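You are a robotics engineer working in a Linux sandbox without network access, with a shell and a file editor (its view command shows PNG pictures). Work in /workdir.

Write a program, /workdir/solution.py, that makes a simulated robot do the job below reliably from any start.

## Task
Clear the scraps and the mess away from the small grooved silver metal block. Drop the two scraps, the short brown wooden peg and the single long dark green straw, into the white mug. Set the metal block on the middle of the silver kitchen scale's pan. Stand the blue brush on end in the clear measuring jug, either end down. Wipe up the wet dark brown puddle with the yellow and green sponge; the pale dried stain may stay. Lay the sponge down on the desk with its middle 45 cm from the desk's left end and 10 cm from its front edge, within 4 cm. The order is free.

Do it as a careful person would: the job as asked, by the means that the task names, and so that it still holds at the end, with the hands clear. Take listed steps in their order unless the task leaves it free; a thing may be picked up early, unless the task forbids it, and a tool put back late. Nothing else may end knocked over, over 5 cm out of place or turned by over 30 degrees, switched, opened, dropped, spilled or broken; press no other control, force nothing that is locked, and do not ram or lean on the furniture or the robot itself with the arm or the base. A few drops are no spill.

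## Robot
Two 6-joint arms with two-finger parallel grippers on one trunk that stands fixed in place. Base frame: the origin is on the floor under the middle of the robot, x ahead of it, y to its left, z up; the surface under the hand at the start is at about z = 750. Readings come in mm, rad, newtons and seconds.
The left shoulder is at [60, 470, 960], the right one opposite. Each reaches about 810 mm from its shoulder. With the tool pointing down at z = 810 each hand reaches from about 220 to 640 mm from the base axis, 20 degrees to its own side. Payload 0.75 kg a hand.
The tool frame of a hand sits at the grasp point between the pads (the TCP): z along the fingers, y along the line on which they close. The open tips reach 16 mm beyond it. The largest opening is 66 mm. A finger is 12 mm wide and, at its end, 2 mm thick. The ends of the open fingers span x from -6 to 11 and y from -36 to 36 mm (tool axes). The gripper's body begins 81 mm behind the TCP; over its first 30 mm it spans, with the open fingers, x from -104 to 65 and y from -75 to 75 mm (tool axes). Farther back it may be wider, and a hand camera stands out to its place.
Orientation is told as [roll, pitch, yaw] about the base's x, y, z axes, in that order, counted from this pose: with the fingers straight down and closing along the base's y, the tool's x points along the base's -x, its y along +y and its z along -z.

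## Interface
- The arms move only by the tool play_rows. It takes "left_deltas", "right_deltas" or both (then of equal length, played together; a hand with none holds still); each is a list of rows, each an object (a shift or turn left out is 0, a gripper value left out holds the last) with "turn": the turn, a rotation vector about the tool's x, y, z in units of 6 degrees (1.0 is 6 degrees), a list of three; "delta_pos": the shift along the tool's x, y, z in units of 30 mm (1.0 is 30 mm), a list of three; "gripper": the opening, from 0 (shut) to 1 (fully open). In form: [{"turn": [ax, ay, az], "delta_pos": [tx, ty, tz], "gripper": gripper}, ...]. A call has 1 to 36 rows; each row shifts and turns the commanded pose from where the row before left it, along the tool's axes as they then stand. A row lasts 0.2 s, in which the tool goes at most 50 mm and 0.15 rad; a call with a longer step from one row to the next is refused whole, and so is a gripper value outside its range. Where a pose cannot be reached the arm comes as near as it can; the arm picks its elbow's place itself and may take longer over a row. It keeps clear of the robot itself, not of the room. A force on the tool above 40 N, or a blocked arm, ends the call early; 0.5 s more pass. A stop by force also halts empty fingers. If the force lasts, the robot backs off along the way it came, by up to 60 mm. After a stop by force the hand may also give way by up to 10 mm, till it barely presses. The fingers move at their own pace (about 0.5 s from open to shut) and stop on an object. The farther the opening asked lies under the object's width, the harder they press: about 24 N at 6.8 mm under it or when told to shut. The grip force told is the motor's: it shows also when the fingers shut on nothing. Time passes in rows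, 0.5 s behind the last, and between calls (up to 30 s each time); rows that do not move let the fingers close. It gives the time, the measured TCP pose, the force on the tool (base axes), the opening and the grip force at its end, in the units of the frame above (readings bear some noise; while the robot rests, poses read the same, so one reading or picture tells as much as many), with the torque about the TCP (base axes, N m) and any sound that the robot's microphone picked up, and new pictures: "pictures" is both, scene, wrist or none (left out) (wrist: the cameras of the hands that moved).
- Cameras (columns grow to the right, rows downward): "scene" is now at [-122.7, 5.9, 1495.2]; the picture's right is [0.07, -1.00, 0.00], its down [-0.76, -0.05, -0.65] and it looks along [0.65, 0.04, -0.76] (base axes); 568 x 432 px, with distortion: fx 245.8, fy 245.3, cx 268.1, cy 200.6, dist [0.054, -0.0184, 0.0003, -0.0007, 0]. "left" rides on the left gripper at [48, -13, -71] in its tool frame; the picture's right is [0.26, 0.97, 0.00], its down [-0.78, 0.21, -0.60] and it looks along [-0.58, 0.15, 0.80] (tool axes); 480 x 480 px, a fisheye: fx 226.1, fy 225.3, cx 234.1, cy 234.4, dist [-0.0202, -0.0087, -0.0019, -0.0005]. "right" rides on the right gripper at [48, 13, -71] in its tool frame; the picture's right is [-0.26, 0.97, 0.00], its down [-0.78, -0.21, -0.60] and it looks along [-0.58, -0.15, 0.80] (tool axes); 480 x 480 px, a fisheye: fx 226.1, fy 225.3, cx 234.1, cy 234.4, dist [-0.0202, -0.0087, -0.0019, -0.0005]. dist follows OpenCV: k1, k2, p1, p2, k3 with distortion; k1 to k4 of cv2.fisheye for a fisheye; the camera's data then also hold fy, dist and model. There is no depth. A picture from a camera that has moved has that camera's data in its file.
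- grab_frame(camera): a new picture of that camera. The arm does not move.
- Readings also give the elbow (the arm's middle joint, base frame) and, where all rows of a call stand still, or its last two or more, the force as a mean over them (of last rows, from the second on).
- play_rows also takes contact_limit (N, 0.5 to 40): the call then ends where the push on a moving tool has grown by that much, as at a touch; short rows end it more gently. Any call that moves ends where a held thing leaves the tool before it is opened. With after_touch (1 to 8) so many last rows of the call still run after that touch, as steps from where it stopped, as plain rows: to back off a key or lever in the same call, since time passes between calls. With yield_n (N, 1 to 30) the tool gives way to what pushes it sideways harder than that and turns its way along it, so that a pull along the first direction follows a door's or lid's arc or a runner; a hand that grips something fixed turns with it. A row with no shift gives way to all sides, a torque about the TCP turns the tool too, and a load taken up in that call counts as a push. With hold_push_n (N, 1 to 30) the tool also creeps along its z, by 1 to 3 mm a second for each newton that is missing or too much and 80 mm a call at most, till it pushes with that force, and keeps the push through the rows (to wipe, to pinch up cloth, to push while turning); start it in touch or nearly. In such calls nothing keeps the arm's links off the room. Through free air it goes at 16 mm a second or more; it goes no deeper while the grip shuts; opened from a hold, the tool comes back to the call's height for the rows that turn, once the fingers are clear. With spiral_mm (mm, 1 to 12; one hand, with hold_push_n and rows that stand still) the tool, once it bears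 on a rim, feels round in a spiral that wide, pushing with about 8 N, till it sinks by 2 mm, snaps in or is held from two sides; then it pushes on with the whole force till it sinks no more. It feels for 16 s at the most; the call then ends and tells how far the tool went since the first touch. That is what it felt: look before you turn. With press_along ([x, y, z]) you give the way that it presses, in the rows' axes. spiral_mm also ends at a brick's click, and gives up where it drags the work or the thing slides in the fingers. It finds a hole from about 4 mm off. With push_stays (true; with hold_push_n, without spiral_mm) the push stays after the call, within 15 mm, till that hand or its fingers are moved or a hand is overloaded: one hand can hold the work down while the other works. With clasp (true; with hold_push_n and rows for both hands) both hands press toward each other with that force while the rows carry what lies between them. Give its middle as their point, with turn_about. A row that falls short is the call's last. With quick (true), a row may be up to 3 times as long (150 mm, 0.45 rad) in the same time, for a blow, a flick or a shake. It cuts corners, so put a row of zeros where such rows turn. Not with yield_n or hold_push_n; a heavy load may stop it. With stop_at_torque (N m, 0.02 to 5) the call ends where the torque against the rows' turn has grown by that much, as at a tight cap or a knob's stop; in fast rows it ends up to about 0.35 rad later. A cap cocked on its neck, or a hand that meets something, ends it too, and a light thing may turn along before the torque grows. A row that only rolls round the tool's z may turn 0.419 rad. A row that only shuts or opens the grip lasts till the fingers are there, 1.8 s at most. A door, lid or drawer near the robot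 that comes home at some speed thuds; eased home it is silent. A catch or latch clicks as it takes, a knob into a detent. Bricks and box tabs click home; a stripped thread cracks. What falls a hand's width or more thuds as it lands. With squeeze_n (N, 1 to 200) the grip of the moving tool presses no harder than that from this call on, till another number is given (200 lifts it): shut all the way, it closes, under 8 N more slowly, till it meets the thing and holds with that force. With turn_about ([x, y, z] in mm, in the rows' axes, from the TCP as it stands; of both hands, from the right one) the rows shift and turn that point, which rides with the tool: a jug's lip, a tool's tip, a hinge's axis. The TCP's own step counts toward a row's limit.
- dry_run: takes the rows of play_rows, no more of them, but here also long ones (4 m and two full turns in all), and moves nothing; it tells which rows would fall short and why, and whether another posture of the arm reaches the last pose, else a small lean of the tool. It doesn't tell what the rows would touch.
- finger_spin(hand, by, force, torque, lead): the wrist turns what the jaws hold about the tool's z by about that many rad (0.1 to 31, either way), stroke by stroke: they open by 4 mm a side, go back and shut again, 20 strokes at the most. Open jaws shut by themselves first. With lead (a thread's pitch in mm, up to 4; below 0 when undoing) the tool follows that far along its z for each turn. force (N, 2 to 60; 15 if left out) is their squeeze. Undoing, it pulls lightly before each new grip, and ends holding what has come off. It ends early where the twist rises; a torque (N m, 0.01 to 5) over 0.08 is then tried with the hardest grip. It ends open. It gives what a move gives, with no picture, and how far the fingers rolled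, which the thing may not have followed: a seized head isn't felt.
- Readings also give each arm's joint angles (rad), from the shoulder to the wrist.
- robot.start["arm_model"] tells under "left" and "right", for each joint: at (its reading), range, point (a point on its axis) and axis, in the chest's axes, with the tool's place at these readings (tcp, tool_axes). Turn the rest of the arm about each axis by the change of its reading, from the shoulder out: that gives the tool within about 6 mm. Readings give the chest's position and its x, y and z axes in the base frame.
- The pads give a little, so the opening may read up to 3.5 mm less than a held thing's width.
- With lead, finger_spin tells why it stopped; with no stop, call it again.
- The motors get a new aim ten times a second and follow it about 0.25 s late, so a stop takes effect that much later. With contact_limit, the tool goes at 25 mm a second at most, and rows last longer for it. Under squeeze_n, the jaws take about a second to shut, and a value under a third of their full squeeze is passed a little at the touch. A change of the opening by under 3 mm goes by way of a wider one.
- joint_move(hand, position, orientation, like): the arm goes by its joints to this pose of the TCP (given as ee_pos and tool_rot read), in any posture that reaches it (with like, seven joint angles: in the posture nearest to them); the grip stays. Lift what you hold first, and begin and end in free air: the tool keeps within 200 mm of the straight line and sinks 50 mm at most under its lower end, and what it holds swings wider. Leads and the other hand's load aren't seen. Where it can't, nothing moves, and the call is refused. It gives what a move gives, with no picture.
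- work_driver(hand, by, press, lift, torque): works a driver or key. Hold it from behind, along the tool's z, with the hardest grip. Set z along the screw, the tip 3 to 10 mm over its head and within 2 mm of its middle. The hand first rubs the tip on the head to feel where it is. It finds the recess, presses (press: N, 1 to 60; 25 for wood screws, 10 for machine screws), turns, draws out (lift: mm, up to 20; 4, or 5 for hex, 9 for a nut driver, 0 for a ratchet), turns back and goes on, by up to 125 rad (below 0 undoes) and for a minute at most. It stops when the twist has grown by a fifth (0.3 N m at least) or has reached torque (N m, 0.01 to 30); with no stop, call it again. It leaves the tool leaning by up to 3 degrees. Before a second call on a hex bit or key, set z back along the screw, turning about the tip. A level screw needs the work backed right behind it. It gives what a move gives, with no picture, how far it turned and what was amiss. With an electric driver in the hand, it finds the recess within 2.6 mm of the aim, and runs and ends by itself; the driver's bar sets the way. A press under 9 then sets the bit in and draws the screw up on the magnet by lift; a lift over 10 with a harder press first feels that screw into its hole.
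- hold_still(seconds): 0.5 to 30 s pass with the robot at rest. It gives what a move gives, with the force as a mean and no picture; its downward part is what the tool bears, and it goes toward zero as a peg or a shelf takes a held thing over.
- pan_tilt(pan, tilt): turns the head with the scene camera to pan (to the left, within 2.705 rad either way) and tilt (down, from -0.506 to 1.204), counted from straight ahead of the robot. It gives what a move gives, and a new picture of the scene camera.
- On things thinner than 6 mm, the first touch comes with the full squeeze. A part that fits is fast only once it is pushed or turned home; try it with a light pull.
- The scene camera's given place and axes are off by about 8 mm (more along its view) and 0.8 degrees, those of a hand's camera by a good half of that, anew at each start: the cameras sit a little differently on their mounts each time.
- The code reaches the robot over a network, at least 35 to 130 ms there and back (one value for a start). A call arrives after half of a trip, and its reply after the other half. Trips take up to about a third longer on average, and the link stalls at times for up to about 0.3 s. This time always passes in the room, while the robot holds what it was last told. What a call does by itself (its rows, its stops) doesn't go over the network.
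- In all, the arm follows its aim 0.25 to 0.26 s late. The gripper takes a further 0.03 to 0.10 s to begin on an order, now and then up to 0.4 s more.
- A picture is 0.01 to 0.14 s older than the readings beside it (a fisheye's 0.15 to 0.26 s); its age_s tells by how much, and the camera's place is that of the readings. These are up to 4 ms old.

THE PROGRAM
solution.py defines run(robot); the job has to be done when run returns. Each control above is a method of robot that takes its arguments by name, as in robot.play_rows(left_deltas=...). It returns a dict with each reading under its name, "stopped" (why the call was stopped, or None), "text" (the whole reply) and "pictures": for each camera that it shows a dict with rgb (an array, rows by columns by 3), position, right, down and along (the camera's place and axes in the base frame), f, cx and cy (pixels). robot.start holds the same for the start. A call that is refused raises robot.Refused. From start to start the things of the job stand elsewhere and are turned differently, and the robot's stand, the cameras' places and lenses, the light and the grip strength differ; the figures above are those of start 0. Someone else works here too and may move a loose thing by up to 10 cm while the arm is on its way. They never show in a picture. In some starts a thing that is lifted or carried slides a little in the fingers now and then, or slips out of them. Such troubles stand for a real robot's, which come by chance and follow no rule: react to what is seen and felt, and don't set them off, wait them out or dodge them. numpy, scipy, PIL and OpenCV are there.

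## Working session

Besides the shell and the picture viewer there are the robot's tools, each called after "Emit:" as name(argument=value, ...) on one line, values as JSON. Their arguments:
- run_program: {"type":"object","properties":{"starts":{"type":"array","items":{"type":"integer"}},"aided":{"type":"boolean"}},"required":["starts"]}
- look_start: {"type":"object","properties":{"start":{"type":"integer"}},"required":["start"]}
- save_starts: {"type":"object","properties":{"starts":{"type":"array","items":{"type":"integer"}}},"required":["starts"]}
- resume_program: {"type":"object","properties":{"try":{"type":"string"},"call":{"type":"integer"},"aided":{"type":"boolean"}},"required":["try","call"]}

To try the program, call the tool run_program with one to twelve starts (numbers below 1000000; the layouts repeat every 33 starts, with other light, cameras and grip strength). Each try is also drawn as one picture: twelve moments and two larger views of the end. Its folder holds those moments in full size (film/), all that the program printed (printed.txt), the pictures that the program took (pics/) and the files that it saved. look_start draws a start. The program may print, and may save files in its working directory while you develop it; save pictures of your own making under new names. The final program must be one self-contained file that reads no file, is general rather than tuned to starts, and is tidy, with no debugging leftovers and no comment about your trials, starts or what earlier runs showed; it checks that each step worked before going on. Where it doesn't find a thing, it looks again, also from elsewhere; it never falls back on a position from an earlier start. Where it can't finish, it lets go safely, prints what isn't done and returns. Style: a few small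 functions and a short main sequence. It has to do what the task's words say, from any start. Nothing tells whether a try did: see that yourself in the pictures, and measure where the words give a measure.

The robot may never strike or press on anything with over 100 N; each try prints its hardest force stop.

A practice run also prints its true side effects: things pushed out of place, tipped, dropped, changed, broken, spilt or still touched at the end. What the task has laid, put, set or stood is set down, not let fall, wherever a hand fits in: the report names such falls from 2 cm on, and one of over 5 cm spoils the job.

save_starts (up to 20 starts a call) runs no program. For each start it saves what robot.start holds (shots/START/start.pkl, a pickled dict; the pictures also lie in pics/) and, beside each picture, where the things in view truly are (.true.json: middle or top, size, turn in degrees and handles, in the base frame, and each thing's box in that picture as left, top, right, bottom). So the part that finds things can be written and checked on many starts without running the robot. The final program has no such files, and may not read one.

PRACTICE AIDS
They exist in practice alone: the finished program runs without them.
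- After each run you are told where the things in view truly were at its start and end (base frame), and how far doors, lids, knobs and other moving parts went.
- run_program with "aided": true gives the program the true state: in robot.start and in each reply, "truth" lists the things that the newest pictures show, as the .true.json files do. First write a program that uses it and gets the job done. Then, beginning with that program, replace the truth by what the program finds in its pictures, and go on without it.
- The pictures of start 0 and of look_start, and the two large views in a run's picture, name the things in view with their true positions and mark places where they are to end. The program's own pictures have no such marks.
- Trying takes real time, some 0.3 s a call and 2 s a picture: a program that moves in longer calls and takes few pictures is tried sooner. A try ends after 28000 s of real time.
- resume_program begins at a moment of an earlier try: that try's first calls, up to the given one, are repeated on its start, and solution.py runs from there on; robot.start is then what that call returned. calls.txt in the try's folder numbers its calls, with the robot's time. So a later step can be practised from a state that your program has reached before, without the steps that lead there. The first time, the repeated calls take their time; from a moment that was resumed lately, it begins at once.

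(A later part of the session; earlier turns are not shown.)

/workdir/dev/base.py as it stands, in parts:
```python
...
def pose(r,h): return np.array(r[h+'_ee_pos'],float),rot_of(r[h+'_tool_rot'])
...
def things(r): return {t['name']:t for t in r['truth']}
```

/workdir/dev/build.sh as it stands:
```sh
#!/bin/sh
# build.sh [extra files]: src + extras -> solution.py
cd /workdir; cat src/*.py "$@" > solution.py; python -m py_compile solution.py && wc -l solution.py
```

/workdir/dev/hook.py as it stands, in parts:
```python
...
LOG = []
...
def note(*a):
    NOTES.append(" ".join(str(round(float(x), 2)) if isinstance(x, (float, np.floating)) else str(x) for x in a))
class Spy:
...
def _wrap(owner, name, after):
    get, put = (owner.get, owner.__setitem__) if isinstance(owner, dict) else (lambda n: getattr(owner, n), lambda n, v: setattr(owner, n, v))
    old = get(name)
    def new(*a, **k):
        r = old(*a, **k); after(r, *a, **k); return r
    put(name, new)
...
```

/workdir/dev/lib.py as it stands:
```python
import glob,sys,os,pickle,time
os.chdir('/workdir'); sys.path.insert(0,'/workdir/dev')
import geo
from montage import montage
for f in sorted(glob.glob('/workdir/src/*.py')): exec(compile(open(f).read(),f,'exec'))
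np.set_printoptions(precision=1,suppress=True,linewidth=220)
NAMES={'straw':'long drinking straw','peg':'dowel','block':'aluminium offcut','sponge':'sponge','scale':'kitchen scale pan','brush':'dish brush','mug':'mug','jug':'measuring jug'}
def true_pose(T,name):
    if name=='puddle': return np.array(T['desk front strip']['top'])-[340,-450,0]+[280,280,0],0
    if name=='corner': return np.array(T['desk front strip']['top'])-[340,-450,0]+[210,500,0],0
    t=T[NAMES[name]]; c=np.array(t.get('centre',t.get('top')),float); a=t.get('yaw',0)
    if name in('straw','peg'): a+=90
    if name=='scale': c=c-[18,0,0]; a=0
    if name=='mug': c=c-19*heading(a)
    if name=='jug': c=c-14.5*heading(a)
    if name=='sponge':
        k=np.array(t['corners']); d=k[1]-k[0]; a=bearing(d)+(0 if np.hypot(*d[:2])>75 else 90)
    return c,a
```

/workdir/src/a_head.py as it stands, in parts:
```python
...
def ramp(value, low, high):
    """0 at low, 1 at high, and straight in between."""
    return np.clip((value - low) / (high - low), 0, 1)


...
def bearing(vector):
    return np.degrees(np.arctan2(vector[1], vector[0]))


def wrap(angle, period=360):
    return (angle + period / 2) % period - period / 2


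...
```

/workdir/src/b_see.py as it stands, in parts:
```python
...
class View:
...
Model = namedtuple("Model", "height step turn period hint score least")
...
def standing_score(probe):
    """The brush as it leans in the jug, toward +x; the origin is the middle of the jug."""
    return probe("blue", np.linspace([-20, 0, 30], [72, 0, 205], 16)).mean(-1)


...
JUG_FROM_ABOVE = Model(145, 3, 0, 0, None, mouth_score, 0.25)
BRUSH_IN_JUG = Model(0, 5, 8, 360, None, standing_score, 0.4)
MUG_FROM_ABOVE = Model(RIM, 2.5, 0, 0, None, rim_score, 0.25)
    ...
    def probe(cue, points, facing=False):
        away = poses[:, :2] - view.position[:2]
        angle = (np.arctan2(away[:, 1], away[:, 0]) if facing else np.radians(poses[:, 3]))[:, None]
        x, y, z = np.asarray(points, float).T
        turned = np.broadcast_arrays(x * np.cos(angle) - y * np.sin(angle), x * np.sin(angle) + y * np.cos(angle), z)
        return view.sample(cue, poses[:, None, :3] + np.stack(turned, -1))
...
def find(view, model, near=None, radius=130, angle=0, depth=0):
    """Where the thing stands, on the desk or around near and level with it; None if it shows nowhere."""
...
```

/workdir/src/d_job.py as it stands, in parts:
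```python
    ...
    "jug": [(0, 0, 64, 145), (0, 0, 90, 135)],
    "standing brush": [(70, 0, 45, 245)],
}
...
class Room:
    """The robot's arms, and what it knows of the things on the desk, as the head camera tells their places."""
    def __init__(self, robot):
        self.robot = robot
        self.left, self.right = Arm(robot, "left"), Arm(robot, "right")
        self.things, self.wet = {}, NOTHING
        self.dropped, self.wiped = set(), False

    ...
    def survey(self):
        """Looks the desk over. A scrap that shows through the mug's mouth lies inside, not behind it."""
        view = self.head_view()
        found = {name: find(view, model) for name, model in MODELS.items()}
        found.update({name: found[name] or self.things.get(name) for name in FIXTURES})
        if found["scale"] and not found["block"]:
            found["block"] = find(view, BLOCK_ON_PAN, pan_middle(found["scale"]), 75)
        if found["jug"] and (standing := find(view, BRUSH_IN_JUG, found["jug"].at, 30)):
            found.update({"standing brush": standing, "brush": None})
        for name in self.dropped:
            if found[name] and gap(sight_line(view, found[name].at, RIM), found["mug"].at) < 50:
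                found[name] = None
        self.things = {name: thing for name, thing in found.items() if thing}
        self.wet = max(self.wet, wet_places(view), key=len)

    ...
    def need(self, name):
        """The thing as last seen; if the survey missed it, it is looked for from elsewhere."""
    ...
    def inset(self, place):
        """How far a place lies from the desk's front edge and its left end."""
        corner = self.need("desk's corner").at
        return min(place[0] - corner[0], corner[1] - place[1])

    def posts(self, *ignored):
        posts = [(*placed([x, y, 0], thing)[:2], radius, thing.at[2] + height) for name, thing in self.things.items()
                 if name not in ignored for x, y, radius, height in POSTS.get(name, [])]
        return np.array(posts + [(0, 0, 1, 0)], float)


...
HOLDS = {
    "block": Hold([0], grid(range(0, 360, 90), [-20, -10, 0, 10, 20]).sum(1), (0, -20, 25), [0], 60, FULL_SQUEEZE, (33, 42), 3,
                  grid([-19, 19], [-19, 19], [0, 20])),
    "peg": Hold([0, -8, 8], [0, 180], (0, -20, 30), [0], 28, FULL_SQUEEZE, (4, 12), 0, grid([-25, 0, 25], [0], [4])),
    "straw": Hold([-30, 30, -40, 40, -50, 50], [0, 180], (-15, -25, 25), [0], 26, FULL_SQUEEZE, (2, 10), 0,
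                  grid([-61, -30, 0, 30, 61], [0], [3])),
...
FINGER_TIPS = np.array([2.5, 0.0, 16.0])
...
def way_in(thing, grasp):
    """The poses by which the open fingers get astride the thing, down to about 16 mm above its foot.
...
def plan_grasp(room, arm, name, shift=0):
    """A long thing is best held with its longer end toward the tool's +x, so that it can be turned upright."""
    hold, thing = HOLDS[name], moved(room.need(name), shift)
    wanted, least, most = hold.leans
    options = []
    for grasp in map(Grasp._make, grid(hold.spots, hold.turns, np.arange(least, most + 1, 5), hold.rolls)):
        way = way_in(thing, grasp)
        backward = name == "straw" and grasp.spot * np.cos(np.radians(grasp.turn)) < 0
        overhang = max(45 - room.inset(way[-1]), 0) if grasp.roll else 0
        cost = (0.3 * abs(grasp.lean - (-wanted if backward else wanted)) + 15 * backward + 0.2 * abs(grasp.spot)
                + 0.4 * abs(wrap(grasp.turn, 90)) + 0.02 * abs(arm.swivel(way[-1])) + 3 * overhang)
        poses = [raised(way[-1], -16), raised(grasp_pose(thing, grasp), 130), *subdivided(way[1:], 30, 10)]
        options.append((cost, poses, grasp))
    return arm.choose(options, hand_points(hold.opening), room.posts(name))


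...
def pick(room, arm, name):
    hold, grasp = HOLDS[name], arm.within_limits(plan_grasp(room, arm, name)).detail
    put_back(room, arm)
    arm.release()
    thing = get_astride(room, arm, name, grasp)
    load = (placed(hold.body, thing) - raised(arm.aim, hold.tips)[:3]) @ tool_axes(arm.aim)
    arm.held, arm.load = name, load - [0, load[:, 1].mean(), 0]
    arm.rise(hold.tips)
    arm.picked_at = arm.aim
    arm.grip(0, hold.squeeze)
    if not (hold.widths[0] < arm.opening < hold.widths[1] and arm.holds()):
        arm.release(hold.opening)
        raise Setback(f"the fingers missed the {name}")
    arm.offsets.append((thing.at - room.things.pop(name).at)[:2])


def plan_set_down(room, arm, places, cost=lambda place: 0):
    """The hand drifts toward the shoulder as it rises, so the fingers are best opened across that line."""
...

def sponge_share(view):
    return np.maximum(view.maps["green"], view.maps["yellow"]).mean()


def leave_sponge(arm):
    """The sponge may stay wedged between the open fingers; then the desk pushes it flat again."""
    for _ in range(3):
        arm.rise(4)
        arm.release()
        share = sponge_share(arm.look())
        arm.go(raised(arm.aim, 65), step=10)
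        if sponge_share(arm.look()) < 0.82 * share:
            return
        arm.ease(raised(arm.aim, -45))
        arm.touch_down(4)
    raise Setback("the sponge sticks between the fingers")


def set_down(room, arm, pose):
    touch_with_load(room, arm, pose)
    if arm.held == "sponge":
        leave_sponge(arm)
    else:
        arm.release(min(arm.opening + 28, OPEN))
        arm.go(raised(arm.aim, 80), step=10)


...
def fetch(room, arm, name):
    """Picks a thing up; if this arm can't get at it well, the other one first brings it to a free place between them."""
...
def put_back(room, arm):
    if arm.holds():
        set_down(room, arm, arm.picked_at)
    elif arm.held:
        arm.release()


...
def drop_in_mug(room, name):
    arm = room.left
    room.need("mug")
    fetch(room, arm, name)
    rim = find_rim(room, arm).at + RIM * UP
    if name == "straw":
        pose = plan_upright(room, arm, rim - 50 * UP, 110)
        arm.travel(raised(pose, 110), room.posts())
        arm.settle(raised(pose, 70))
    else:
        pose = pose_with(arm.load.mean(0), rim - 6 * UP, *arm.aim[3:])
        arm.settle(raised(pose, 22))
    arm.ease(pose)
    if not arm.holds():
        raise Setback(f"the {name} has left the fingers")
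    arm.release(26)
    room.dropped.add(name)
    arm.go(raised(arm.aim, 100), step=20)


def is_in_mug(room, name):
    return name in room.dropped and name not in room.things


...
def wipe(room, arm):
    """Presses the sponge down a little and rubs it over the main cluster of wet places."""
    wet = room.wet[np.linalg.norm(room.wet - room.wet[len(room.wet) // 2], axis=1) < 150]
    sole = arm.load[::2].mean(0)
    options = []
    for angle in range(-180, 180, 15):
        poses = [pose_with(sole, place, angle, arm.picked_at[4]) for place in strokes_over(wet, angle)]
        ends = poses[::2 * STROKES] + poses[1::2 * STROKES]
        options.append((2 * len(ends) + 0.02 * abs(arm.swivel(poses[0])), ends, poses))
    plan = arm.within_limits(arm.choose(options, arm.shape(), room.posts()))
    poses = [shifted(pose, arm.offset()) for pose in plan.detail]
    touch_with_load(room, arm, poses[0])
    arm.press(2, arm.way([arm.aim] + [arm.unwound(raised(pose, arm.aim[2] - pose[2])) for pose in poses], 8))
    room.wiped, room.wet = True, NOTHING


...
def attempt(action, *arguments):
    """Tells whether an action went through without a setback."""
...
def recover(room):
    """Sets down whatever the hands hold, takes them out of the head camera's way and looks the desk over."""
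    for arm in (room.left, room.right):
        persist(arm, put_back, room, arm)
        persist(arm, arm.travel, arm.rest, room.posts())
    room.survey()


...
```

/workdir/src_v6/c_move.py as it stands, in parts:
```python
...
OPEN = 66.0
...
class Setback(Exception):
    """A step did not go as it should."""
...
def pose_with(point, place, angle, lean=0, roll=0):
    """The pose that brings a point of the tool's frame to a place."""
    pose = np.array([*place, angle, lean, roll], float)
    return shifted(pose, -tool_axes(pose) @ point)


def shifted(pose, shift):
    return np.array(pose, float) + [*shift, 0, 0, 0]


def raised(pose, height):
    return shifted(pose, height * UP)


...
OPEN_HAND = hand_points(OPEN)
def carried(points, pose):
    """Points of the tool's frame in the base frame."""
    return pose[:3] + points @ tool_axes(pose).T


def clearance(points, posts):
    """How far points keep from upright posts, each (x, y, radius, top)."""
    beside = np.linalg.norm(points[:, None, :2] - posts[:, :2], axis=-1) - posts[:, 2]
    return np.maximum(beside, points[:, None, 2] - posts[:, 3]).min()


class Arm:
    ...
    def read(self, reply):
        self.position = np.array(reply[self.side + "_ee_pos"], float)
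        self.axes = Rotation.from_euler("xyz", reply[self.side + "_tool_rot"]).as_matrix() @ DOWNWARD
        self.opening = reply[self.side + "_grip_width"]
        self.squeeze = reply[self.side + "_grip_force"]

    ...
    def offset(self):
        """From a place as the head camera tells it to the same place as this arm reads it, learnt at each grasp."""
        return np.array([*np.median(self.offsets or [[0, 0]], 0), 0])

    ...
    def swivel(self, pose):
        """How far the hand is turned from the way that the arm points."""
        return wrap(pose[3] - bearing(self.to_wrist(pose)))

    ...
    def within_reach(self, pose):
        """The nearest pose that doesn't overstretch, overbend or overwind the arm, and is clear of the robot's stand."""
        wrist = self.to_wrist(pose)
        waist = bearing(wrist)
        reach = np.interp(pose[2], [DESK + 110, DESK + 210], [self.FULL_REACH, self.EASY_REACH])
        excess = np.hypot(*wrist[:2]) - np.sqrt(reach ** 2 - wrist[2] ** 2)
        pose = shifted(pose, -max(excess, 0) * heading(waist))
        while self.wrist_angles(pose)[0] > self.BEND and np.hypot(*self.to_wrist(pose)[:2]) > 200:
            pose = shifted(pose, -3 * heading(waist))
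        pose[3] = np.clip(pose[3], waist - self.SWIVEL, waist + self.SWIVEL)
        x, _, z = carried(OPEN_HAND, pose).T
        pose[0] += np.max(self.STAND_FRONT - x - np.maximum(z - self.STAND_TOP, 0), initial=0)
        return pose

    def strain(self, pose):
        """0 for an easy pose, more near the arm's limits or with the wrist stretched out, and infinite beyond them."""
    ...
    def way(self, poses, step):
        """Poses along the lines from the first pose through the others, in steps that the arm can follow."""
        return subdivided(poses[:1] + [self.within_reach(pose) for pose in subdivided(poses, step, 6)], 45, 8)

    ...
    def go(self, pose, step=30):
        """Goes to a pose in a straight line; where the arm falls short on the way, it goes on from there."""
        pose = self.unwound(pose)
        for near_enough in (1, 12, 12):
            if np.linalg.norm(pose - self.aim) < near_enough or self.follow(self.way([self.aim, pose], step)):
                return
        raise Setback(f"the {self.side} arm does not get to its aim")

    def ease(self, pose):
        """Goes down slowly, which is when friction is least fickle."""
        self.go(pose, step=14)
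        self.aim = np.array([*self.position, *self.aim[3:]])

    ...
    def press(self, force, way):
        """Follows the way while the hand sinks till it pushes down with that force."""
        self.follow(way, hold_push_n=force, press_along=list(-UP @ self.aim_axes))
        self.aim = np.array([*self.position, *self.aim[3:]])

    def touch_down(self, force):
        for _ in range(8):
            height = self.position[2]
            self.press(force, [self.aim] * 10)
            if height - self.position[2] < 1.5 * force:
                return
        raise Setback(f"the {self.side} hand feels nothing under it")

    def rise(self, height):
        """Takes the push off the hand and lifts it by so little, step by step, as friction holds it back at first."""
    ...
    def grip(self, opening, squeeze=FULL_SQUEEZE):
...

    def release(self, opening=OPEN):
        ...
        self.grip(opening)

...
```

View /workdir/view/m.png

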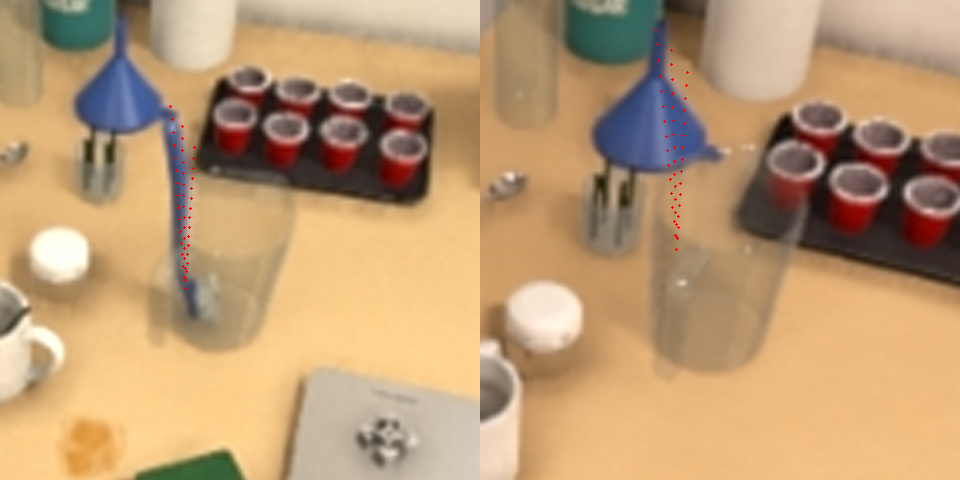

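```bash
cd /workdir && cp -r src src_v7 && python - <<'E'
import re
def sub(f,a,b):
    s=open(f).read(); assert s.count(a)==1,(f,a,s.count(a)); open(f,'w').write(s.replace(a,b))
B,C,D='src/b_see.py','src/c_move.py','src/d_job.py'
sub(B,'''    """The brush as it leans in the jug, toward +x; the origin is the middle of the jug."""
    return probe("blue", np.linspace([-20, 0, 30], [72, 0, 205], 16)).mean(-1)
''','''    """The brush as it leans toward +x from the origin, more or less; the jug's wall pales its lower half."""
    def leaning(slope):
        lower, upper = np.split(np.linspace([0, 0, 35], [160 * slope, 0, 195], 16), 2)
        return np.sqrt(ramp(probe("cool", lower), 0.4, 0.8).mean(-1) * probe("blue", upper).mean(-1))
    return np.max([leaning(slope) for slope in (0.15, 0.35, 0.55)], 0)
''')
sub(B,'BRUSH_IN_JUG = Model(0, 5, 8, 360, None, standing_score, 0.4)','BRUSH_IN_JUG = Model(0, 6, 12, 360, None, standing_score, 0.3)')
sub(D,'"standing brush": [(70, 0, 45, 245)],','"standing brush": [(0, 0, 95, 245)],')
sub(D,'''        if found["jug"] and (standing := find(view, BRUSH_IN_JUG, found["jug"].at, 30)):
            found.update({"standing brush": standing, "brush": None})
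        for name in self.dropped:
''','''        if "brush" in self.put_in and find(view, BRUSH_IN_JUG, found["jug"].at, 45):
            found.update({"standing brush": found["jug"], "brush": None})
        for name in self.put_in - {"brush"}:
''')
sub(D,'self.dropped, self.wiped = set(), False','self.put_in, self.wiped, self.misses = set(), False, []')
sub(D,'room.dropped.add(name)','room.put_in.add(name)')
sub(D,'name in room.dropped and','name in room.put_in and')
sub(D,'''    arm.release()
    arm.go(shifted(arm.aim, -110''','''    arm.release()
    room.put_in.add("brush")
    arm.go(shifted(arm.aim, -110''')
sub(C,'''        for _ in range(8):
            height = self.position[2]
''','''        """Presses down till the hand sinks no more; the first push may only take up the friction."""
        self.press(force, [self.aim] * 10)
        for _ in range(8):
            height = self.position[2]
''')
sub(C,'''        x, _, z = carried(OPEN_HAND, pose).T
        pose[0] += np.max(self.STAND_FRONT - x - np.maximum(z - self.STAND_TOP, 0), initial=0)
        return pose
''','''        pose[0] -= min(self.room_to_stand(pose), 0)
        return pose

    def room_to_stand(self, pose):
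        x, _, z = carried(OPEN_HAND, pose).T
        return np.min(x + np.maximum(z - self.STAND_TOP, 0)) - self.STAND_FRONT
''')
sub(D,'''        overhang = max(45 - room.inset(way[-1]), 0) if grasp.roll else 0
''','''        cramp = max(45 - room.inset(way[-1]), 0) + max(22 - arm.room_to_stand(way[1]), 0) if grasp.roll else 0
        failures = sum(np.linalg.norm(wrap(way[0] - pose)) < 25 for pose in room.misses)
''')
sub(D,'+ 3 * overhang)','+ 3.5 * cramp + 12 * failures)')
sub(D,'''    put_back(room, arm)
    arm.release()
    thing = get_astride''','''    put_back(room, arm)
    arm.release()
    room.misses.append(way_in(room.things[name], grasp)[0])
    thing = get_astride''')
sub(D,'''    arm.offsets.append((thing.at - room.things.pop(name).at)[:2])
''','''    room.misses.clear()
    arm.offsets.append((thing.at - room.things.pop(name).at)[:2])
''')
s=open(D).read()
a=s.index('def sponge_share'); b=s.index('def set_down')
s=s[:a]+'''def leave_sponge(arm):
    """The sponge may stay wedged between the open fingers, so they rock to work it loose, and then feel for it above it."""
    for _ in range(4):
        arm.rise(4)
        arm.grip(OPEN)
        tips, (angle, lean, roll) = carried(FINGER_TIPS, arm.aim), arm.aim[3:]
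        for rock in (20, -20, 0):
            arm.go(pose_with(FINGER_TIPS, tips, angle, lean + rock, roll))
        arm.go(raised(arm.aim, 44), step=10)
        arm.rise(tips[2] + 44 - carried(FINGER_TIPS, arm.aim)[2])
        arm.grip(0, HOLDS["sponge"].squeeze)
        if arm.opening < 8:
            arm.release()
            return
        arm.ease(raised(arm.aim, -30))
        arm.touch_down(2)
    raise Setback("the sponge sticks between the fingers")


'''+s[b:]
open(D,'w').write(s)
E
grep -n "sponge_share" dev/*.py
```

```text
dev/fake.py:52:    G['find']=find; G['View']=lambda p:None; G['sponge_share']=lambda v:1/(1+F.P['left'][0][2]+F.P['right'][0][2]-1780)**2; G['Arm'].look=lambda s:F.pan_tilt()
dev/hook.py:54:_wrap(_G, "sponge_share", lambda r, view: note(f"   #{Spy.n} share", float(r) * 100))
```

```bash
cd /workdir && python - <<'E'
def sub(f,a,b):
    s=open(f).read(); assert s.count(a)==1,(f,a,s.count(a)); open(f,'w').write(s.replace(a,b))
D='src/d_job.py'
sub(D,'''        arm.go(raised(arm.aim, 44), step=10)
        arm.rise(tips[2] + 44 - carried(FINGER_TIPS, arm.aim)[2])
''','''        arm.rise(42)
''')
sub('dev/hook.py','''_wrap(_G, "sponge_share", lambda r, view: note(f"   #{Spy.n} share", float(r) * 100))
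''','''_wrap(Arm, "grip", lambda r, arm, opening, squeeze=200: squeeze == 10 and note(f"   #{Spy.n} soft grip", arm.opening, arm.position))
''')
E
cat dev/fake.py
```

```text
"""kinematic dry test of the whole flow on true layouts"""
from lib import *
from kin import Kin
from t_plan import true_room,true_posts
import lib
G=lib.__dict__
class Fake:
    class Refused(Exception): pass
    def __init__(s,i):
        s.i=i; s.start=geo.load(i); s.K={h:Kin(s.start,h) for h in('left','right')}; s.q={h:s.K[h].at.copy() for h in s.K}
        s.P={h:(np.array(s.start[h+'_ee_pos']),Rotation.from_euler('xyz',s.start[h+'_tool_rot']).as_matrix()@np.diag([-1.,1,-1])) for h in s.K}
        s.w={h:66. for h in s.K}; s.held={h:None for h in s.K}; s.log=[]; s.n=0; s.t=0; s.room=None
        s.world={n:t for n,t in true_room(i)[0].things.items()}; s.wet=True; s.margin=(999,); s.rate=(0,); s.near=(999,)
    def reply(s,text=''):
        r={'text':text,'stopped':None,'pictures':{k:None for k in('scene','left','right')}}; s.n+=1
        for h in s.K:
            r[h+'_ee_pos']=s.P[h][0].copy(); r[h+'_tool_rot']=Rotation.from_matrix(s.P[h][1]@np.diag([-1.,1,-1])).as_euler('xyz'); r[h+'_grip_width']=s.w[h]; r[h+'_grip_force']=(8 if s.held[h]=='sponge' else 33) if s.held[h] else 0
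        return r
    def pan_tilt(s,**k): return s.reply()
    grab_frame=hold_still=pan_tilt
    def play_rows(s,hold_push_n=None,squeeze_n=None,press_along=None,**k):
        h=list(k)[0].split('_')[0]; rows=k[h+'_deltas']; assert 1<=len(rows)<=36; arm=getattr(s.room,h); s.t+=.5+.2*len(rows)
        for row in rows:
            p,R=s.P[h]; d=np.array(row.get('delta_pos',[0,0,0]))*30; w=np.radians(np.array(row.get('turn',[0,0,0]))*6)
            assert np.linalg.norm(d)<=50 and np.linalg.norm(w)<=.15
            p=p+R@d; R=R@Rotation.from_rotvec(w).as_matrix()
            if hold_push_n:
                low=(p+np.vstack([FINGER_TIPS,arm.load])@R.T)[:,2].min()-(768 if np.abs(p-s.world['scale'].at)[:2].max()<80 else 750)
                if s.w[h]==0: low-=MODELS[s.drag].height; s.world[s.drag]=moved(s.world[s.drag],R@d*[1,1,0])
                p=p-UP*np.clip(low,0,.4*hold_push_n)
                if s.held[h]=='sponge' and d.any(): s.wet=False
            q,e=s.K[h].ik(p,R,s.q[h]); m=np.degrees(np.minimum(q-s.K[h].rng[:,0],s.K[h].rng[:,1]-q))
            s.margin=min(s.margin,(round(m.min()),int(m.argmin())+1,s.n,s.held[h] or '-')); s.rate=max(s.rate,(round(np.degrees(abs(q-s.q[h]).max())),s.n,s.held[h] or '-'))
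            if e>2: s.log.append(f'ik{s.n}:{e:.0f}')
            s.q[h]=q; s.P[h]=(p,R)
            if 'gripper' in row:
                if row['gripper']==0 and not arm.held: s.w[h]=0; s.drag=min(('block','sponge'),key=lambda n:gap(s.world[n].at,p)); s.log.append(f'drag{s.n} '+s.drag)
                elif row['gripper']==0:
                    n=min((n for n in HOLDS if n in s.world),key=lambda n:gap(placed([-85*(n=='brush'),0,0],s.world[n]),p)); s.held[h]=n; s.w[h]=np.mean(HOLDS[n].widths); t=s.world.pop(n); s.was=(moved(t,-R[:,1]*((t.at-p)@R[:,1])*[1,1,0]),p,R)
                else:
                    s.w[h]=row['gripper']*66; n=s.held[h]; s.held[h]=None
                    if n:
                        t,p0,R0=s.was; at=p+R@R0.T@(t.at-p0); a=bearing(R@R0.T@heading(t.angle))
                        if n=='brush' and p[2]>850: s.world['standing brush']=s.world['jug']._replace(angle=s.i*77)
                        elif p[2]<825: s.world[n]=Found(np.array([*at[:2],768 if at[2]>760 else 750]),a,1)
        return s.reply()
def go(i):
    F=Fake(i); names={id(m):n for n,m in MODELS.items()}; names.update({id(CLOSE_MODELS['peg']):'peg',id(BLOCK_ON_PAN):'block',id(BRUSH_HANDLE):'brush',id(BRUSH_IN_JUG):'standing brush',id(MUG_FROM_ABOVE):'mug',id(MUG_FROM_CLOSE):'mug'})
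    def find(view,model,near=None,*a,**k):
        if id(model) not in names: return Found(np.array(near),0,1)
        return F.world.get(names[id(model)])
    G['find']=find; G['View']=lambda p:None; G['sponge_share']=lambda v:1/(1+F.P['left'][0][2]+F.P['right'][0][2]-1780)**2; G['Arm'].look=lambda s:F.pan_tilt()
    c=true_pose(geo.truth(i),'puddle')[0]; W=grid(np.arange(-27,28,3),np.arange(-27,28,3),[0]); W=W[np.hypot(*W[:,:2].T)<27]+[c[0],c[1],750]
    G['wet_places']=lambda v:W if F.wet else NOTHING
    G['print']=lambda *a:F.log.append(f'#{F.n} '+' '.join(map(str,a)))
    R0=G.setdefault('Room0',G['Room'])
    def mk(robot): F.room=R0(robot); return F.room
    G['Room']=mk; t=time.time(); G['run'](F); G['Room']=R0
    return f'{i:2d} calls {F.n} t {F.t:.0f} cpu {time.time()-t:.0f} margin {F.margin} rate {F.rate} {F.log[:5]}'
if __name__=='__main__':
    from multiprocessing import Pool
    with Pool(2) as p:
        for l in p.imap(go,[int(a) for a in sys.argv[1:]] or range(33)): print(l,flush=True)
```

```bash
cd /workdir && python - <<'E'
def sub(f,a,b):
    s=open(f).read(); assert s.count(a)==1,(f,a,s.count(a)); open(f,'w').write(s.replace(a,b))
sub('dev/fake.py',"                if row['gripper']==0 and not arm.held:","                if row['gripper']==0 and arm.held=='sponge' and p[2]>810: s.w[h]=0\n                elif row['gripper']==0 and not arm.held:")
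E
time python dev/fake.py 2>&1 | cut -c1-200
```

```text
 0 calls 182 t 286 cpu 3 margin (15, 2, 13, '-') rate (12, 78, 'straw') ['#182 All done.']
 1 calls 185 t 301 cpu 4 margin (12, 2, 13, '-') rate (14, 177, '-') ['#185 All done.']
 2 calls 183 t 284 cpu 3 margin (11, 2, 13, '-') rate (15, 69, 'straw') ['#183 All done.']
 3 calls 195 t 306 cpu 9 margin (6, 2, 187, '-') rate (18, 1, '-') ['drag125 sponge', '#195 All done.']
 4 calls 183 t 284 cpu 3 margin (6, 2, 175, '-') rate (21, 1, '-') ['#183 All done.']
 5 calls 207 t 318 cpu 7 margin (10, 2, 37, '-') rate (13, 93, 'straw') ['#207 All done.']
 6 calls 208 t 325 cpu 5 margin (8, 2, 200, '-') rate (12, 200, '-') ['#208 All done.']
 7 calls 208 t 316 cpu 5 margin (9, 2, 200, '-') rate (11, 144, '-') ['#208 All done.']
 8 calls 184 t 312 cpu 3 margin (9, 2, 137, '-') rate (15, 71, 'straw') ['#184 All done.']
 9 calls 184 t 283 cpu 3 margin (8, 2, 176, '-') rate (14, 145, '-') ['#184 All done.']
10 calls 208 t 353 cpu 5 margin (12, 2, 199, '-') rate (15, 1, '-') ['#208 All done.']
11 calls 210 t 338 cpu 5 margin (4, 2, 202, '-') rate (30, 1, '-') ['#210 All done.']
12 calls 182 t 287 cpu 3 margin (14, 2, 36, '-') rate (15, 143, '-') ['#182 All done.']
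13 calls 182 t 284 cpu 3 margin (14, 2, 37, '-') rate (15, 174, '-') ['#182 All done.']
14 calls 208 t 317 cpu 4 margin (13, 5, 0, '-') rate (13, 94, 'straw') ['#208 All done.']
15 calls 208 t 332 cpu 4 margin (8, 2, 21, 'block') rate (26, 172, '-') ['#208 All done.']
16 calls 210 t 347 cpu 9 margin (3, 2, 202, '-') rate (13, 44, 'block') ['#210 All done.']
17 calls 182 t 281 cpu 2 margin (11, 2, 13, '-') rate (19, 1, '-') ['#182 All done.']
18 calls 183 t 281 cpu 3 margin (9, 2, 13, '-') rate (18, 1, '-') ['#183 All done.']
19 calls 220 t 345 cpu 7 margin (11, 5, 143, '-') rate (13, 28, '-') ['drag151 sponge', '#220 All done.']
20 calls 182 t 288 cpu 3 margin (13, 2, 174, '-') rate (17, 1, '-') ['#182 All done.']
21 calls 208 t 333 cpu 5 margin (10, 2, 38, '-') rate (11, 144, '-') ['#208 All done.']
22 calls 218 t 351 cpu 7 margin (12, 5, 142, '-') rate (11, 142, '-') ['drag149 sponge', '#218 All done.']
23 calls 208 t 314 cpu 4 margin (13, 2, 38, '-') rate (15, 170, '-') ['#208 All done.']
24 calls 183 t 283 cpu 2 margin (9, 2, 13, '-') rate (21, 1, '-') ['#183 All done.']
25 calls 180 t 290 cpu 3 margin (12, 2, 13, '-') rate (12, 77, 'straw') ['#180 All done.']
26 calls 210 t 325 cpu 4 margin (10, 2, 38, '-') rate (11, 146, '-') ['#210 All done.']
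27 calls 183 t 287 cpu 3 margin (13, 2, 37, '-') rate (15, 175, '-') ['#183 All done.']
28 calls 182 t 302 cpu 4 margin (17, 5, 117, '-') rate (15, 68, 'straw') ['#182 All done.']
29 calls 183 t 286 cpu 3 margin (11, 2, 13, '-') rate (12, 149, '-') ['#183 All done.']
30 calls 208 t 315 cpu 4 margin (3, 2, 200, '-') rate (12, 200, '-') ['#208 All done.']
31 calls 208 t 322 cpu 4 margin (10, 2, 38, '-') rate (26, 1, '-') ['#208 All done.']
32 calls 209 t 337 cpu 4 margin (4, 2, 201, '-') rate (12, 103, 'straw') ['#209 All done.']
real	1m12.003s
user	2m18.035s
sys	0m0.173s
```

```bash
cd /workdir && cat > dev/x9.py <<'E'
import builtins
def _run(robot):
    room = Room(robot); recover(room); arm = room.left
    wet = room.wet.copy(); rng = np.random.default_rng(int(wet.sum()) % 1000)
    corner = room.need("desk's corner").at
    def truth(tag):
        r = robot.grab_frame(camera="left"); t = [t for t in r["truth"] if t["name"] == "sponge"]
        if not t: return builtins.print(tag, "unseen")
        k = np.array(t[0]["corners"]); d = k[1] - k[0]; a = bearing(d) + (0 if np.hypot(*d[:2]) > 75 else 90)
        builtins.print(tag, "#", robot.n, "hand", arm.position, "sponge", t[0]["centre"], "top", t[0]["top_z"], "skew %.0f" % wrap(a - arm.aim[3], 180))
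    def cycle():
        fetch(room, arm, "sponge")
        room.wet = wet; wipe(room, arm)
        place = corner + [rng.uniform(75, 130), -rng.uniform(60, 130), 0]
        n = robot.n
        set_down(room, arm, plan_set_down(room, arm, [place]))
        grips = sum(1 for c in LOG[n:] if c[1].get("squeeze_n") == 10)
        truth(f"left, {grips} rounds, goal {place[:2]}")
    for _ in range(6):
        attempt(cycle); recover(room)
E
sh dev/build.sh dev/hook.py dev/x9.py
```

```text
1310 solution.py
```

```bash
cd /workdir && python - <<'E'
def sub(f,a,b):
    s=open(f).read(); assert s.count(a)==1,(f,a,s.count(a)); open(f,'w').write(s.replace(a,b))
D='src/d_job.py'
sub(D,'''def leave_sponge(arm):
''','''def rock(room, arm):
    """Leans the hand to and fro about its finger tips, as far as there is room."""
    start = arm.aim
    poses = [pose_with(FINGER_TIPS, carried(FINGER_TIPS, start), start[3], start[4] + lean, start[5]) for lean in range(-20, 21, 5)]
    poses = [pose for pose in poses if arm.strain(pose) < 25 and clearance(carried(OPEN_HAND, pose), room.posts()) > 10]
    for pose in poses[-1:] + poses[:1] + [start]:
        arm.go(pose)


def leave_sponge(room, arm):
''')
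sub(D,'''        tips, (angle, lean, roll) = carried(FINGER_TIPS, arm.aim), arm.aim[3:]
        for rock in (20, -20, 0):
            arm.go(pose_with(FINGER_TIPS, tips, angle, lean + rock, roll))
''','''        rock(room, arm)
''')
sub(D,'        leave_sponge(arm)','        leave_sponge(room, arm)')
E
sh dev/build.sh dev/hook.py dev/x9.py
```

```text
1317 solution.py
```

Emit:
run_program(starts=[138,136], aided=true)

```text
start 138: the program ran to its end; ended at 741 s after 392 calls; force stops 0; side effects: straw on the floor; picture: runs/037_start138/film.png
truly, at the start (base frame, mm): dowel middle [364.0, 25.0, 754.0], turned -90.0 degrees; mug middle [531.0, 363.0, 797.0], turned -63.0 degrees; long drinking straw middle [319.0, 218.0, 753.0], turned 20.0 degrees; aluminium offcut middle [419.0, 106.0, 760.0], turned 75.0 degrees; kitchen scale pan top [398.0, -110.0, 768.0], turned -90.0 degrees; dish brush middle [240.0, 60.0, 770.0], turned -90.0 degrees; measuring jug middle [573.0, 95.0, 822.0], turned 32.0 degrees; sponge middle [292.0, 420.0, 766.0]; desk front strip top [340.0, -450.0, 750.0], turned -90.0 degrees; kitchen scale middle [380.0, -110.0, 759.0], turned -90.0 degrees; kitchen scale tare button middle [294.0, -165.0, 769.0], slid to -0.0 (shut 0.0, open 2.0); dial middle [540.0, 250.0, 798.0], turned to 0.0 degrees (shut 0.0, open 355.0); kitchen timer middle [540.0, 250.0, 767.0], turned -90.0 degrees
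truly, at the end (base frame, mm): dowel middle [364.0, 25.0, 754.0], turned -90.0 degrees; mug middle [531.0, 363.0, 797.0], turned -63.0 degrees; aluminium offcut middle [419.0, 106.0, 760.0], turned 75.0 degrees; kitchen scale pan top [398.0, -110.0, 768.0], turned -90.0 degrees; dish brush middle [240.0, 60.0, 770.0], turned -90.0 degrees; measuring jug middle [573.0, 95.0, 822.0], turned 32.0 degrees; sponge middle [329.0, 423.0, 766.0]; desk front strip top [340.0, -450.0, 750.0], turned -90.0 degrees; control key middle [505.0, -368.0, 770.0], slid to -0.0 (shut 0.0, open 3.0); function key middle [514.0, -392.0, 770.0], slid to -0.0 (shut 0.0, open 3.0); alt key middle [522.0, -415.0, 770.0], slid to -0.0 (shut 0.0, open 3.0); shift key middle [525.0, -368.0, 771.0], slid to -0.0 (shut 0.0, open 3.0); kitchen scale tare button middle [294.0, -165.0, 769.0], slid to -0.0 (shut 0.0, open 2.0); letter z key middle [536.0, -397.0, 771.0], slid to -0.0 (shut 0.0, open 3.0); letter x key middle [542.0, -415.0, 771.0], slid to -0.0 (shut 0.0, open 3.0); letter c key middle [548.0, -433.0, 771.0], slid to -0.0 (shut 0.0, open 3.0)
truly, parts that move: kitchen scale tare button slides from 0 (shut) to 2 (open) mm: -0 at the start, -0 to -0 on the way, -0 at the end; dial turns from 0 (shut) to 355 (open) degrees: 0 at the start, 0 to 0 on the way, 0 at the end; control key slides from 0 (shut) to 3 (open) mm: -0 at the start, -0 to -0 on the way, -0 at the end; function key slides from 0 (shut) to 3 (open) mm: -0 at the start, -0 to -0 on the way, -0 at the end; alt key slides from 0 (shut) to 3 (open) mm: -0 at the start, -0 to -0 on the way, -0 at the end; shift key slides from 0 (shut) to 3 (open) mm: -0 at the start, -0 to -0 on the way, -0 at the end; letter z key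 slides from 0 (shut) to 3 (open) mm: -0 at the start, -0 to -0 on the way, -0 at the end; letter x key slides from 0 (shut) to 3 (open) mm: -0 at the start, -0 to -0 on the way, -0 at the end
left, 1 rounds, goal [331.3 391.1] # 65 hand [331.4 397.7 833.6] sponge [328.0, 378.0, 766.0] top 782.0 skew 5
left, 1 rounds, goal [316.5 401.1] # 129 hand [316.5 405.  825.5] sponge [324.0, 402.0, 766.0] top 782.0 skew 0
left, 1 rounds, goal [296.2 396.3] # 194 hand [296.6 400.9 824.3] sponge [302.0, 398.0, 766.0] top 782.0 skew 2
left, 1 rounds, goal [343.3 403.3] # 260 hand [342.5 407.8 829.1] sponge [344.0, 397.0, 766.0] top 782.0 skew -0
left, 1 rounds, goal [297.3 385.6] # 324 hand [295.5 389.4 824.3] sponge [305.0, 385.0, 766.0] top 782.0 skew 1
left, 1 rounds, goal [326.8 418.6] # 389 hand [328.5 422.8 829.1] sponge [329.0, 423.0, 766.0] top 782.0 skew 0

start 136: the program ran to its end; ended at 769 s after 413 calls; force stops 0; side effects: none; picture: runs/037_start136/film.png
truly, at the start (base frame, mm): dowel middle [414.0, 25.0, 754.0], turned -90.0 degrees; mug middle [480.0, 299.0, 797.0], turned -3.0 degrees; long drinking straw middle [369.0, 218.0, 753.0], turned 20.0 degrees; aluminium offcut middle [408.0, 86.0, 760.0], turned -51.0 degrees; kitchen scale pan top [448.0, -110.0, 768.0], turned -90.0 degrees; dish brush middle [290.0, 60.0, 770.0], turned -90.0 degrees; measuring jug middle [583.0, 73.0, 822.0], turned -165.0 degrees; sponge middle [377.0, 451.0, 766.0]; desk front strip top [390.0, -450.0, 750.0], turned -90.0 degrees; kitchen scale tare button middle [344.0, -165.0, 769.0], slid to -0.0 (shut 0.0, open 2.0); kitchen scale middle [430.0, -110.0, 759.0], turned -90.0 degrees
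truly, at the end (base frame, mm): dowel middle [414.0, 25.0, 754.0], turned -90.0 degrees; mug middle [480.0, 299.0, 797.0], turned -3.0 degrees; long drinking straw middle [416.0, 263.0, 753.0], turned -180.0 degrees; aluminium offcut middle [408.0, 86.0, 760.0], turned -51.0 degrees; kitchen scale pan top [448.0, -110.0, 768.0], turned -90.0 degrees; dish brush middle [290.0, 60.0, 770.0], turned -90.0 degrees; measuring jug middle [583.0, 73.0, 822.0], turned -165.0 degrees; sponge middle [372.0, 391.0, 766.0]; desk front strip top [390.0, -450.0, 750.0], turned -90.0 degrees; kitchen scale tare button middle [344.0, -165.0, 769.0], slid to -0.0 (shut 0.0, open 2.0); control key middle [555.0, -368.0, 770.0], slid to -0.0 (shut 0.0, open 3.0); function key middle [564.0, -393.0, 770.0], slid to -0.0 (shut 0.0, open 3.0); alt key middle [572.0, -415.0, 770.0], slid to -0.0 (shut 0.0, open 3.0)
truly, parts that move: kitchen scale tare button slides from 0 (shut) to 2 (open) mm: -0 at the start, -0 to -0 on the way, -0 at the end; control key slides from 0 (shut) to 3 (open) mm: -0 at the start, -0 to -0 on the way, -0 at the end; function key slides from 0 (shut) to 3 (open) mm: -0 at the start, -0 to -0 on the way, -0 at the end; alt key slides from 0 (shut) to 3 (open) mm: -0 at the start, -0 to -0 on the way, -0 at the end; dial turns from 0 (shut) to 355 (open) degrees: 0 at the start, 0 to 0 on the way, 0 at the end; top desk pedestal drawer slides from 0 (shut) to 455 (open) mm: 0 at the start, 0 to 0 on the way, 0 at the end
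left, 1 rounds, goal [387.5 393. ] # 68 hand [358.6 417.6 821.6] sponge [344.0, 421.0, 766.0] top 782.0 skew -6
left, 1 rounds, goal [403.  364.9] # 144 hand [369.7 384.9 825.8] sponge [359.0, 371.0, 766.0] top 782.0 skew 44
left, 1 rounds, goal [391.8 369.4] # 236 hand [358.9 389.1 821.5] sponge [352.0, 376.0, 766.0] top 782.0 skew -11
#276 the fingers missed the sponge
left, 1 rounds, goal [394.8 375.9] # 344 hand [368.3 397.5 827.9] sponge [385.0, 405.0, 766.0] top 782.0 skew -12
left, 1 rounds, goal [385.3 387.7] # 410 hand [361.5 408.8 833.6] sponge [372.0, 391.0, 766.0] top 782.0 skew -4
```

```bash
cd /workdir && grep -v "sfind [^s]\|sfind s[ct]\|OPEN_TIPS" runs/037_start136/notes.txt | cut -c1-150 | head -90
```

```text
   #3 sfind sponge  [390.6 436.4 750. ] -45.0 0.36
   #3 wet 204 [322. 243.] [370. 291.]
#3 SURVEY t 7.3 ['block', 'brush', 'peg', 'sponge', 'straw'] wet 204
   plan left 47.11 [369.8 419.1 770.  135.    0.    0. ] room 35.0 [  0. 180.   0.  28.]
   plan right -inf [377.1 411.8 768.2 -45.  -20.    0. ] room -26.27 [  0.   0. -20. -28.]
   plan left 47.11 [369.8 419.1 770.  135.    0.    0. ] room 35.0 [  0. 180.   0.  28.]
   plan right -inf [377.1 411.8 768.2 -45.  -20.    0. ] room -26.27 [  0.   0. -20. -28.]
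   plan left 47.11 [369.8 419.1 770.  135.    0.    0. ] room 35.0 [  0. 180.   0.  28.]
   #8 wfind sponge  [367.9 447.8 755.2] -39.4 0.77 d [-22.8  11.5]
   #11 wfind sponge  [367.1 450.5 754.4] -39.0 0.78 d [-23.5  14.1]
   #14 wfind sponge  [370.2 457.8 753.2] -38.4 0.77 d [3.2 7.3]
#21 touch left [386.8 481.6 784.5] load low 770.45
#37 touch left [358.2 439.5 767.7] load low 751.74
   #40 soft grip 40.5 [351.3 440.6 781.2]
#40 PICKED sponge left w 40.5 6.5 offset [-19.6  23.2]
   plan left 21.48 [351.4 231.7 778.   15.    0.    0. ] room 8.85 
#47 touch left [333.8 255.1 779.1] load low 750.22
   plan left 35.18 [385.2 393.6 778.  -13.2   0.    0. ] room 15.18 
#57 touch left [363.9 417.1 773.6] load low 745.01
   #66 soft grip 0.1 [358.1 417.7 821.4]
   #71 sfind sponge  [358.6 406.9 750. ] -21.2 0.41
   #71 wet 0
#71 SURVEY t 139.6 ['block', 'brush', 'peg', 'sponge', 'straw'] wet 0 sponge off [-17.9 367.7]
   plan left 41.88 [369.4 431.7 770.2 -21.2   5.    0. ] room 23.68 [ 0.  0.  5. 28.]
   plan right -inf [356.2 378.9 768.2 -21.2 -20.    0. ] room -26.27 [  0.   0. -20. -28.]
   plan left 41.88 [369.4 431.7 770.2 -21.2   5.    0. ] room 23.68 [ 0.  0.  5. 28.]
   plan right -inf [356.2 378.9 768.2 -21.2 -20.    0. ] room -26.27 [  0.   0. -20. -28.]
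   plan left 41.88 [369.4 431.7 770.2 -21.2   5.    0. ] room 23.68 [ 0.  0.  5. 28.]
   #76 wfind sponge  [334.9 411.8 751.8] -12.2 0.73 d [ -4.1 -18.3]
   #79 wfind sponge  [332.5 415.1 750.3] -12.8 0.75 d [ -6.5 -15. ]
   #82 wfind sponge  [336.4 423.8 749.5] -12.2 0.64 d [3.9 8.8]
   #85 wfind sponge  [337.4 423.7 749.1] -11.8 0.62 d [4.9 8.7]
#93 touch left [336.3 399.2 781. ] load low 766.7
#110 touch left [349.9 452.  768.2] load low 752.03
   #113 soft grip 40.7 [344.9 454.  781.7]
#113 PICKED sponge left w 40.7 7.3 offset [-20.   18.9]
   plan left 31.96 [351.7 233.  778.2   0.    5.    0. ] room 16.78 
#121 touch left [332.9 253.8 769.7] load low 740.74
   plan left -30.19 [ 397.7  362.7  778.2 -157.1    5.     0. ] room -3.8 
#132 touch left [376.4 384.4 768. ] load low 739.31
   #142 soft grip 0.0 [369.8 385.  825.4]
   #147 sfind sponge  [372.8 357.  750. ] 66.4 0.4
   #147 wet 0
#147 SURVEY t 291.2 ['block', 'brush', 'peg', 'sponge', 'straw'] wet 0 sponge off [ -3.8 317.8]
   plan left -71.7 [400.6 353.4 768.2  66.4 -20.    0. ] room -21.4 [  0.   0. -20. -28.]
   plan right -inf [400.6 353.4 768.2  66.4 -20.    0. ] room -21.4 [  0.   0. -20. -28.]
   DRAW sponge 39.44 [374.8 355.6 793.  326.4   0.    0. ] [-37.5  65.    0. ]
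   #151 wfind sponge  [347.5 365.2 754.2] 74.4 0.71 d [ -5.4 -12.8]
   #154 wfind sponge  [345.8 367.3 751.5] 75.0 0.74 d [ -7.1 -10.8]
   #157 wfind sponge  [350.9 374.5 750.3] 76.0 0.63 d [5.1 7.2]
   #160 wfind sponge  [351.8 374.5 751.2] 77.0 0.57 d [6.1 7.2]
#164 touch left [362.2 363.8 788.8] load low 772.78
   #169 sfind sponge  [341.2 417.  750. ] 63.6 0.41
   #169 wet 0
#169 SURVEY t 332.7 ['block', 'brush', 'peg', 'sponge', 'straw'] wet 0 sponge off [-35.3 378.2]
   plan left 42.74 [368.9 412.  768.2  63.6 -20.    0. ] room 30.79 [  0.   0. -20. -28.]
   plan right -inf [368.9 412.  768.2  63.6 -20.    0. ] room 30.79 [  0.   0. -20. -28.]
   plan left 42.74 [368.9 412.  768.2  63.6 -20.    0. ] room 30.79 [  0.   0. -20. -28.]
   plan right -inf [368.9 412.  768.2  63.6 -20.    0. ] room 30.79 [  0.   0. -20. -28.]
   plan left 42.74 [368.9 412.  768.2  63.6 -20.    0. ] room 30.79 [  0.   0. -20. -28.]
   #174 wfind sponge  [330.6 419.  758.4] 72.2 0.74 d [  9.1 -19. ]
   #177 wfind sponge  [327.8 415.9 757.1] 71.6 0.75 d [  6.4 -22.1]
   #180 wfind sponge  [330.4 423.  754.7] 73.4 0.73 d [2.6 7.1]
   #183 wfind sponge  [330.8 423.6 754.6] 72.0 0.72 d [3.  7.7]
#192 touch left [312.3 441.4 786. ] load low 773.6
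#207 touch left [361.7 424.2 771.2] load low 757.06
   #210 soft grip 42.1 [357.2 423.4 783.5]
#210 PICKED sponge left w 42.1 6.3 offset [-9.7  8.5]
   plan left 25.53 [ 328.2  296.6  776.2 -165.   -20.     0. ] room 13.86 
#216 SHORT left  row 9 (row 9: the arm would meet the robot's body; short by 0.0 mm and 0.0 rad)
#217 SHORT left  row 2 (row 2: the arm would meet the robot's body; short by 0.0 mm and 0.0 rad)
#217 touch left [308.7 315.8 783.4] load low 756.37
#218 SHORT left  row 16 (row 16: the arm would meet the robot's body; short by 3.0 mm and 0.0 rad)
   plan left 6.23 [ 384.4  366.2  776.2 -156.9  -20.     0. ] room 9.62 
#225 touch left [365.6 386.9 773.9] load low 746.87
   #234 soft grip 0.0 [358.9 388.9 821. ]
   #239 sfind sponge  [365.2 362.8 750. ] 11.8 0.41
   #239 wet 0
#239 SURVEY t 459.2 ['block', 'brush', 'peg', 'sponge', 'straw'] wet 0 sponge off [-11.1 323.6]
   plan left 16.49 [358.  388.8 770.1  11.8  15.    0. ] room 11.81 [ 0.  0. 15. 28.]
   plan right -inf [378.4 337.9 768.2  11.8 -20.    0. ] room -24.03 [  0.   0. -20. -28.]
   plan left 16.49 [358.  388.8 770.1  11.8  15.    0. ] room 11.81 [ 0.  0. 15. 28.]
   plan right -inf [378.4 337.9 768.2  11.8 -20.    0. ] room -24.03 [  0.   0. -20. -28.]
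   plan left 16.49 [358.  388.8 770.1  11.8  15.    0. ] room 11.81 [ 0.  0. 15. 28.]
   #244 wfind sponge  [338.9 372.5 746.1] 19.2 0.7 d [-6.7 -9.1]
   #247 wfind sponge  [344.3 386.1 744.2] 20.2 0.48 d [ 5.4 13.5]
   #250 wfind sponge  [346.1 385.  746.1] 20.2 0.52 d [ 7.3 12.5]
#257 touch left [357.2 363.  782.3] load low 768.3
#272 touch left [340.6 414.  777.5] load low 761.4
   #275 soft grip 27.9 [334.4 414.2 790.6]
```

```bash
cd /workdir && python - <<'E'
def sub(f,a,b):
    s=open(f).read(); assert s.count(a)==1,(f,a,s.count(a)); open(f,'w').write(s.replace(a,b))
D='src/d_job.py'
sub(D,'''        options.append((2 * len(ends) + 0.02 * abs(arm.swivel(poses[0])), ends, poses))
''','''        cramp = max(25 - min(arm.room_to_stand(shifted(pose, arm.offset())) for pose in ends), 0)
        options.append((2 * len(ends) + 2 * cramp + 0.02 * abs(arm.swivel(poses[0])), ends, poses))
''')
E
python dev/fake.py 0 3 16 | cut -c1-160; sh dev/build.sh dev/hook.py
```

```text
 0 calls 182 t 287 cpu 4 margin (15, 2, 13, '-') rate (12, 78, 'straw') ['#182 All done.']
 3 calls 195 t 305 cpu 10 margin (10, 2, 187, '-') rate (18, 1, '-') ['drag125 sponge', '#195 All done.']
16 calls 209 t 340 cpu 13 margin (9, 2, 201, '-') rate (13, 44, 'block') ['#209 All done.']
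1298 solution.py
```

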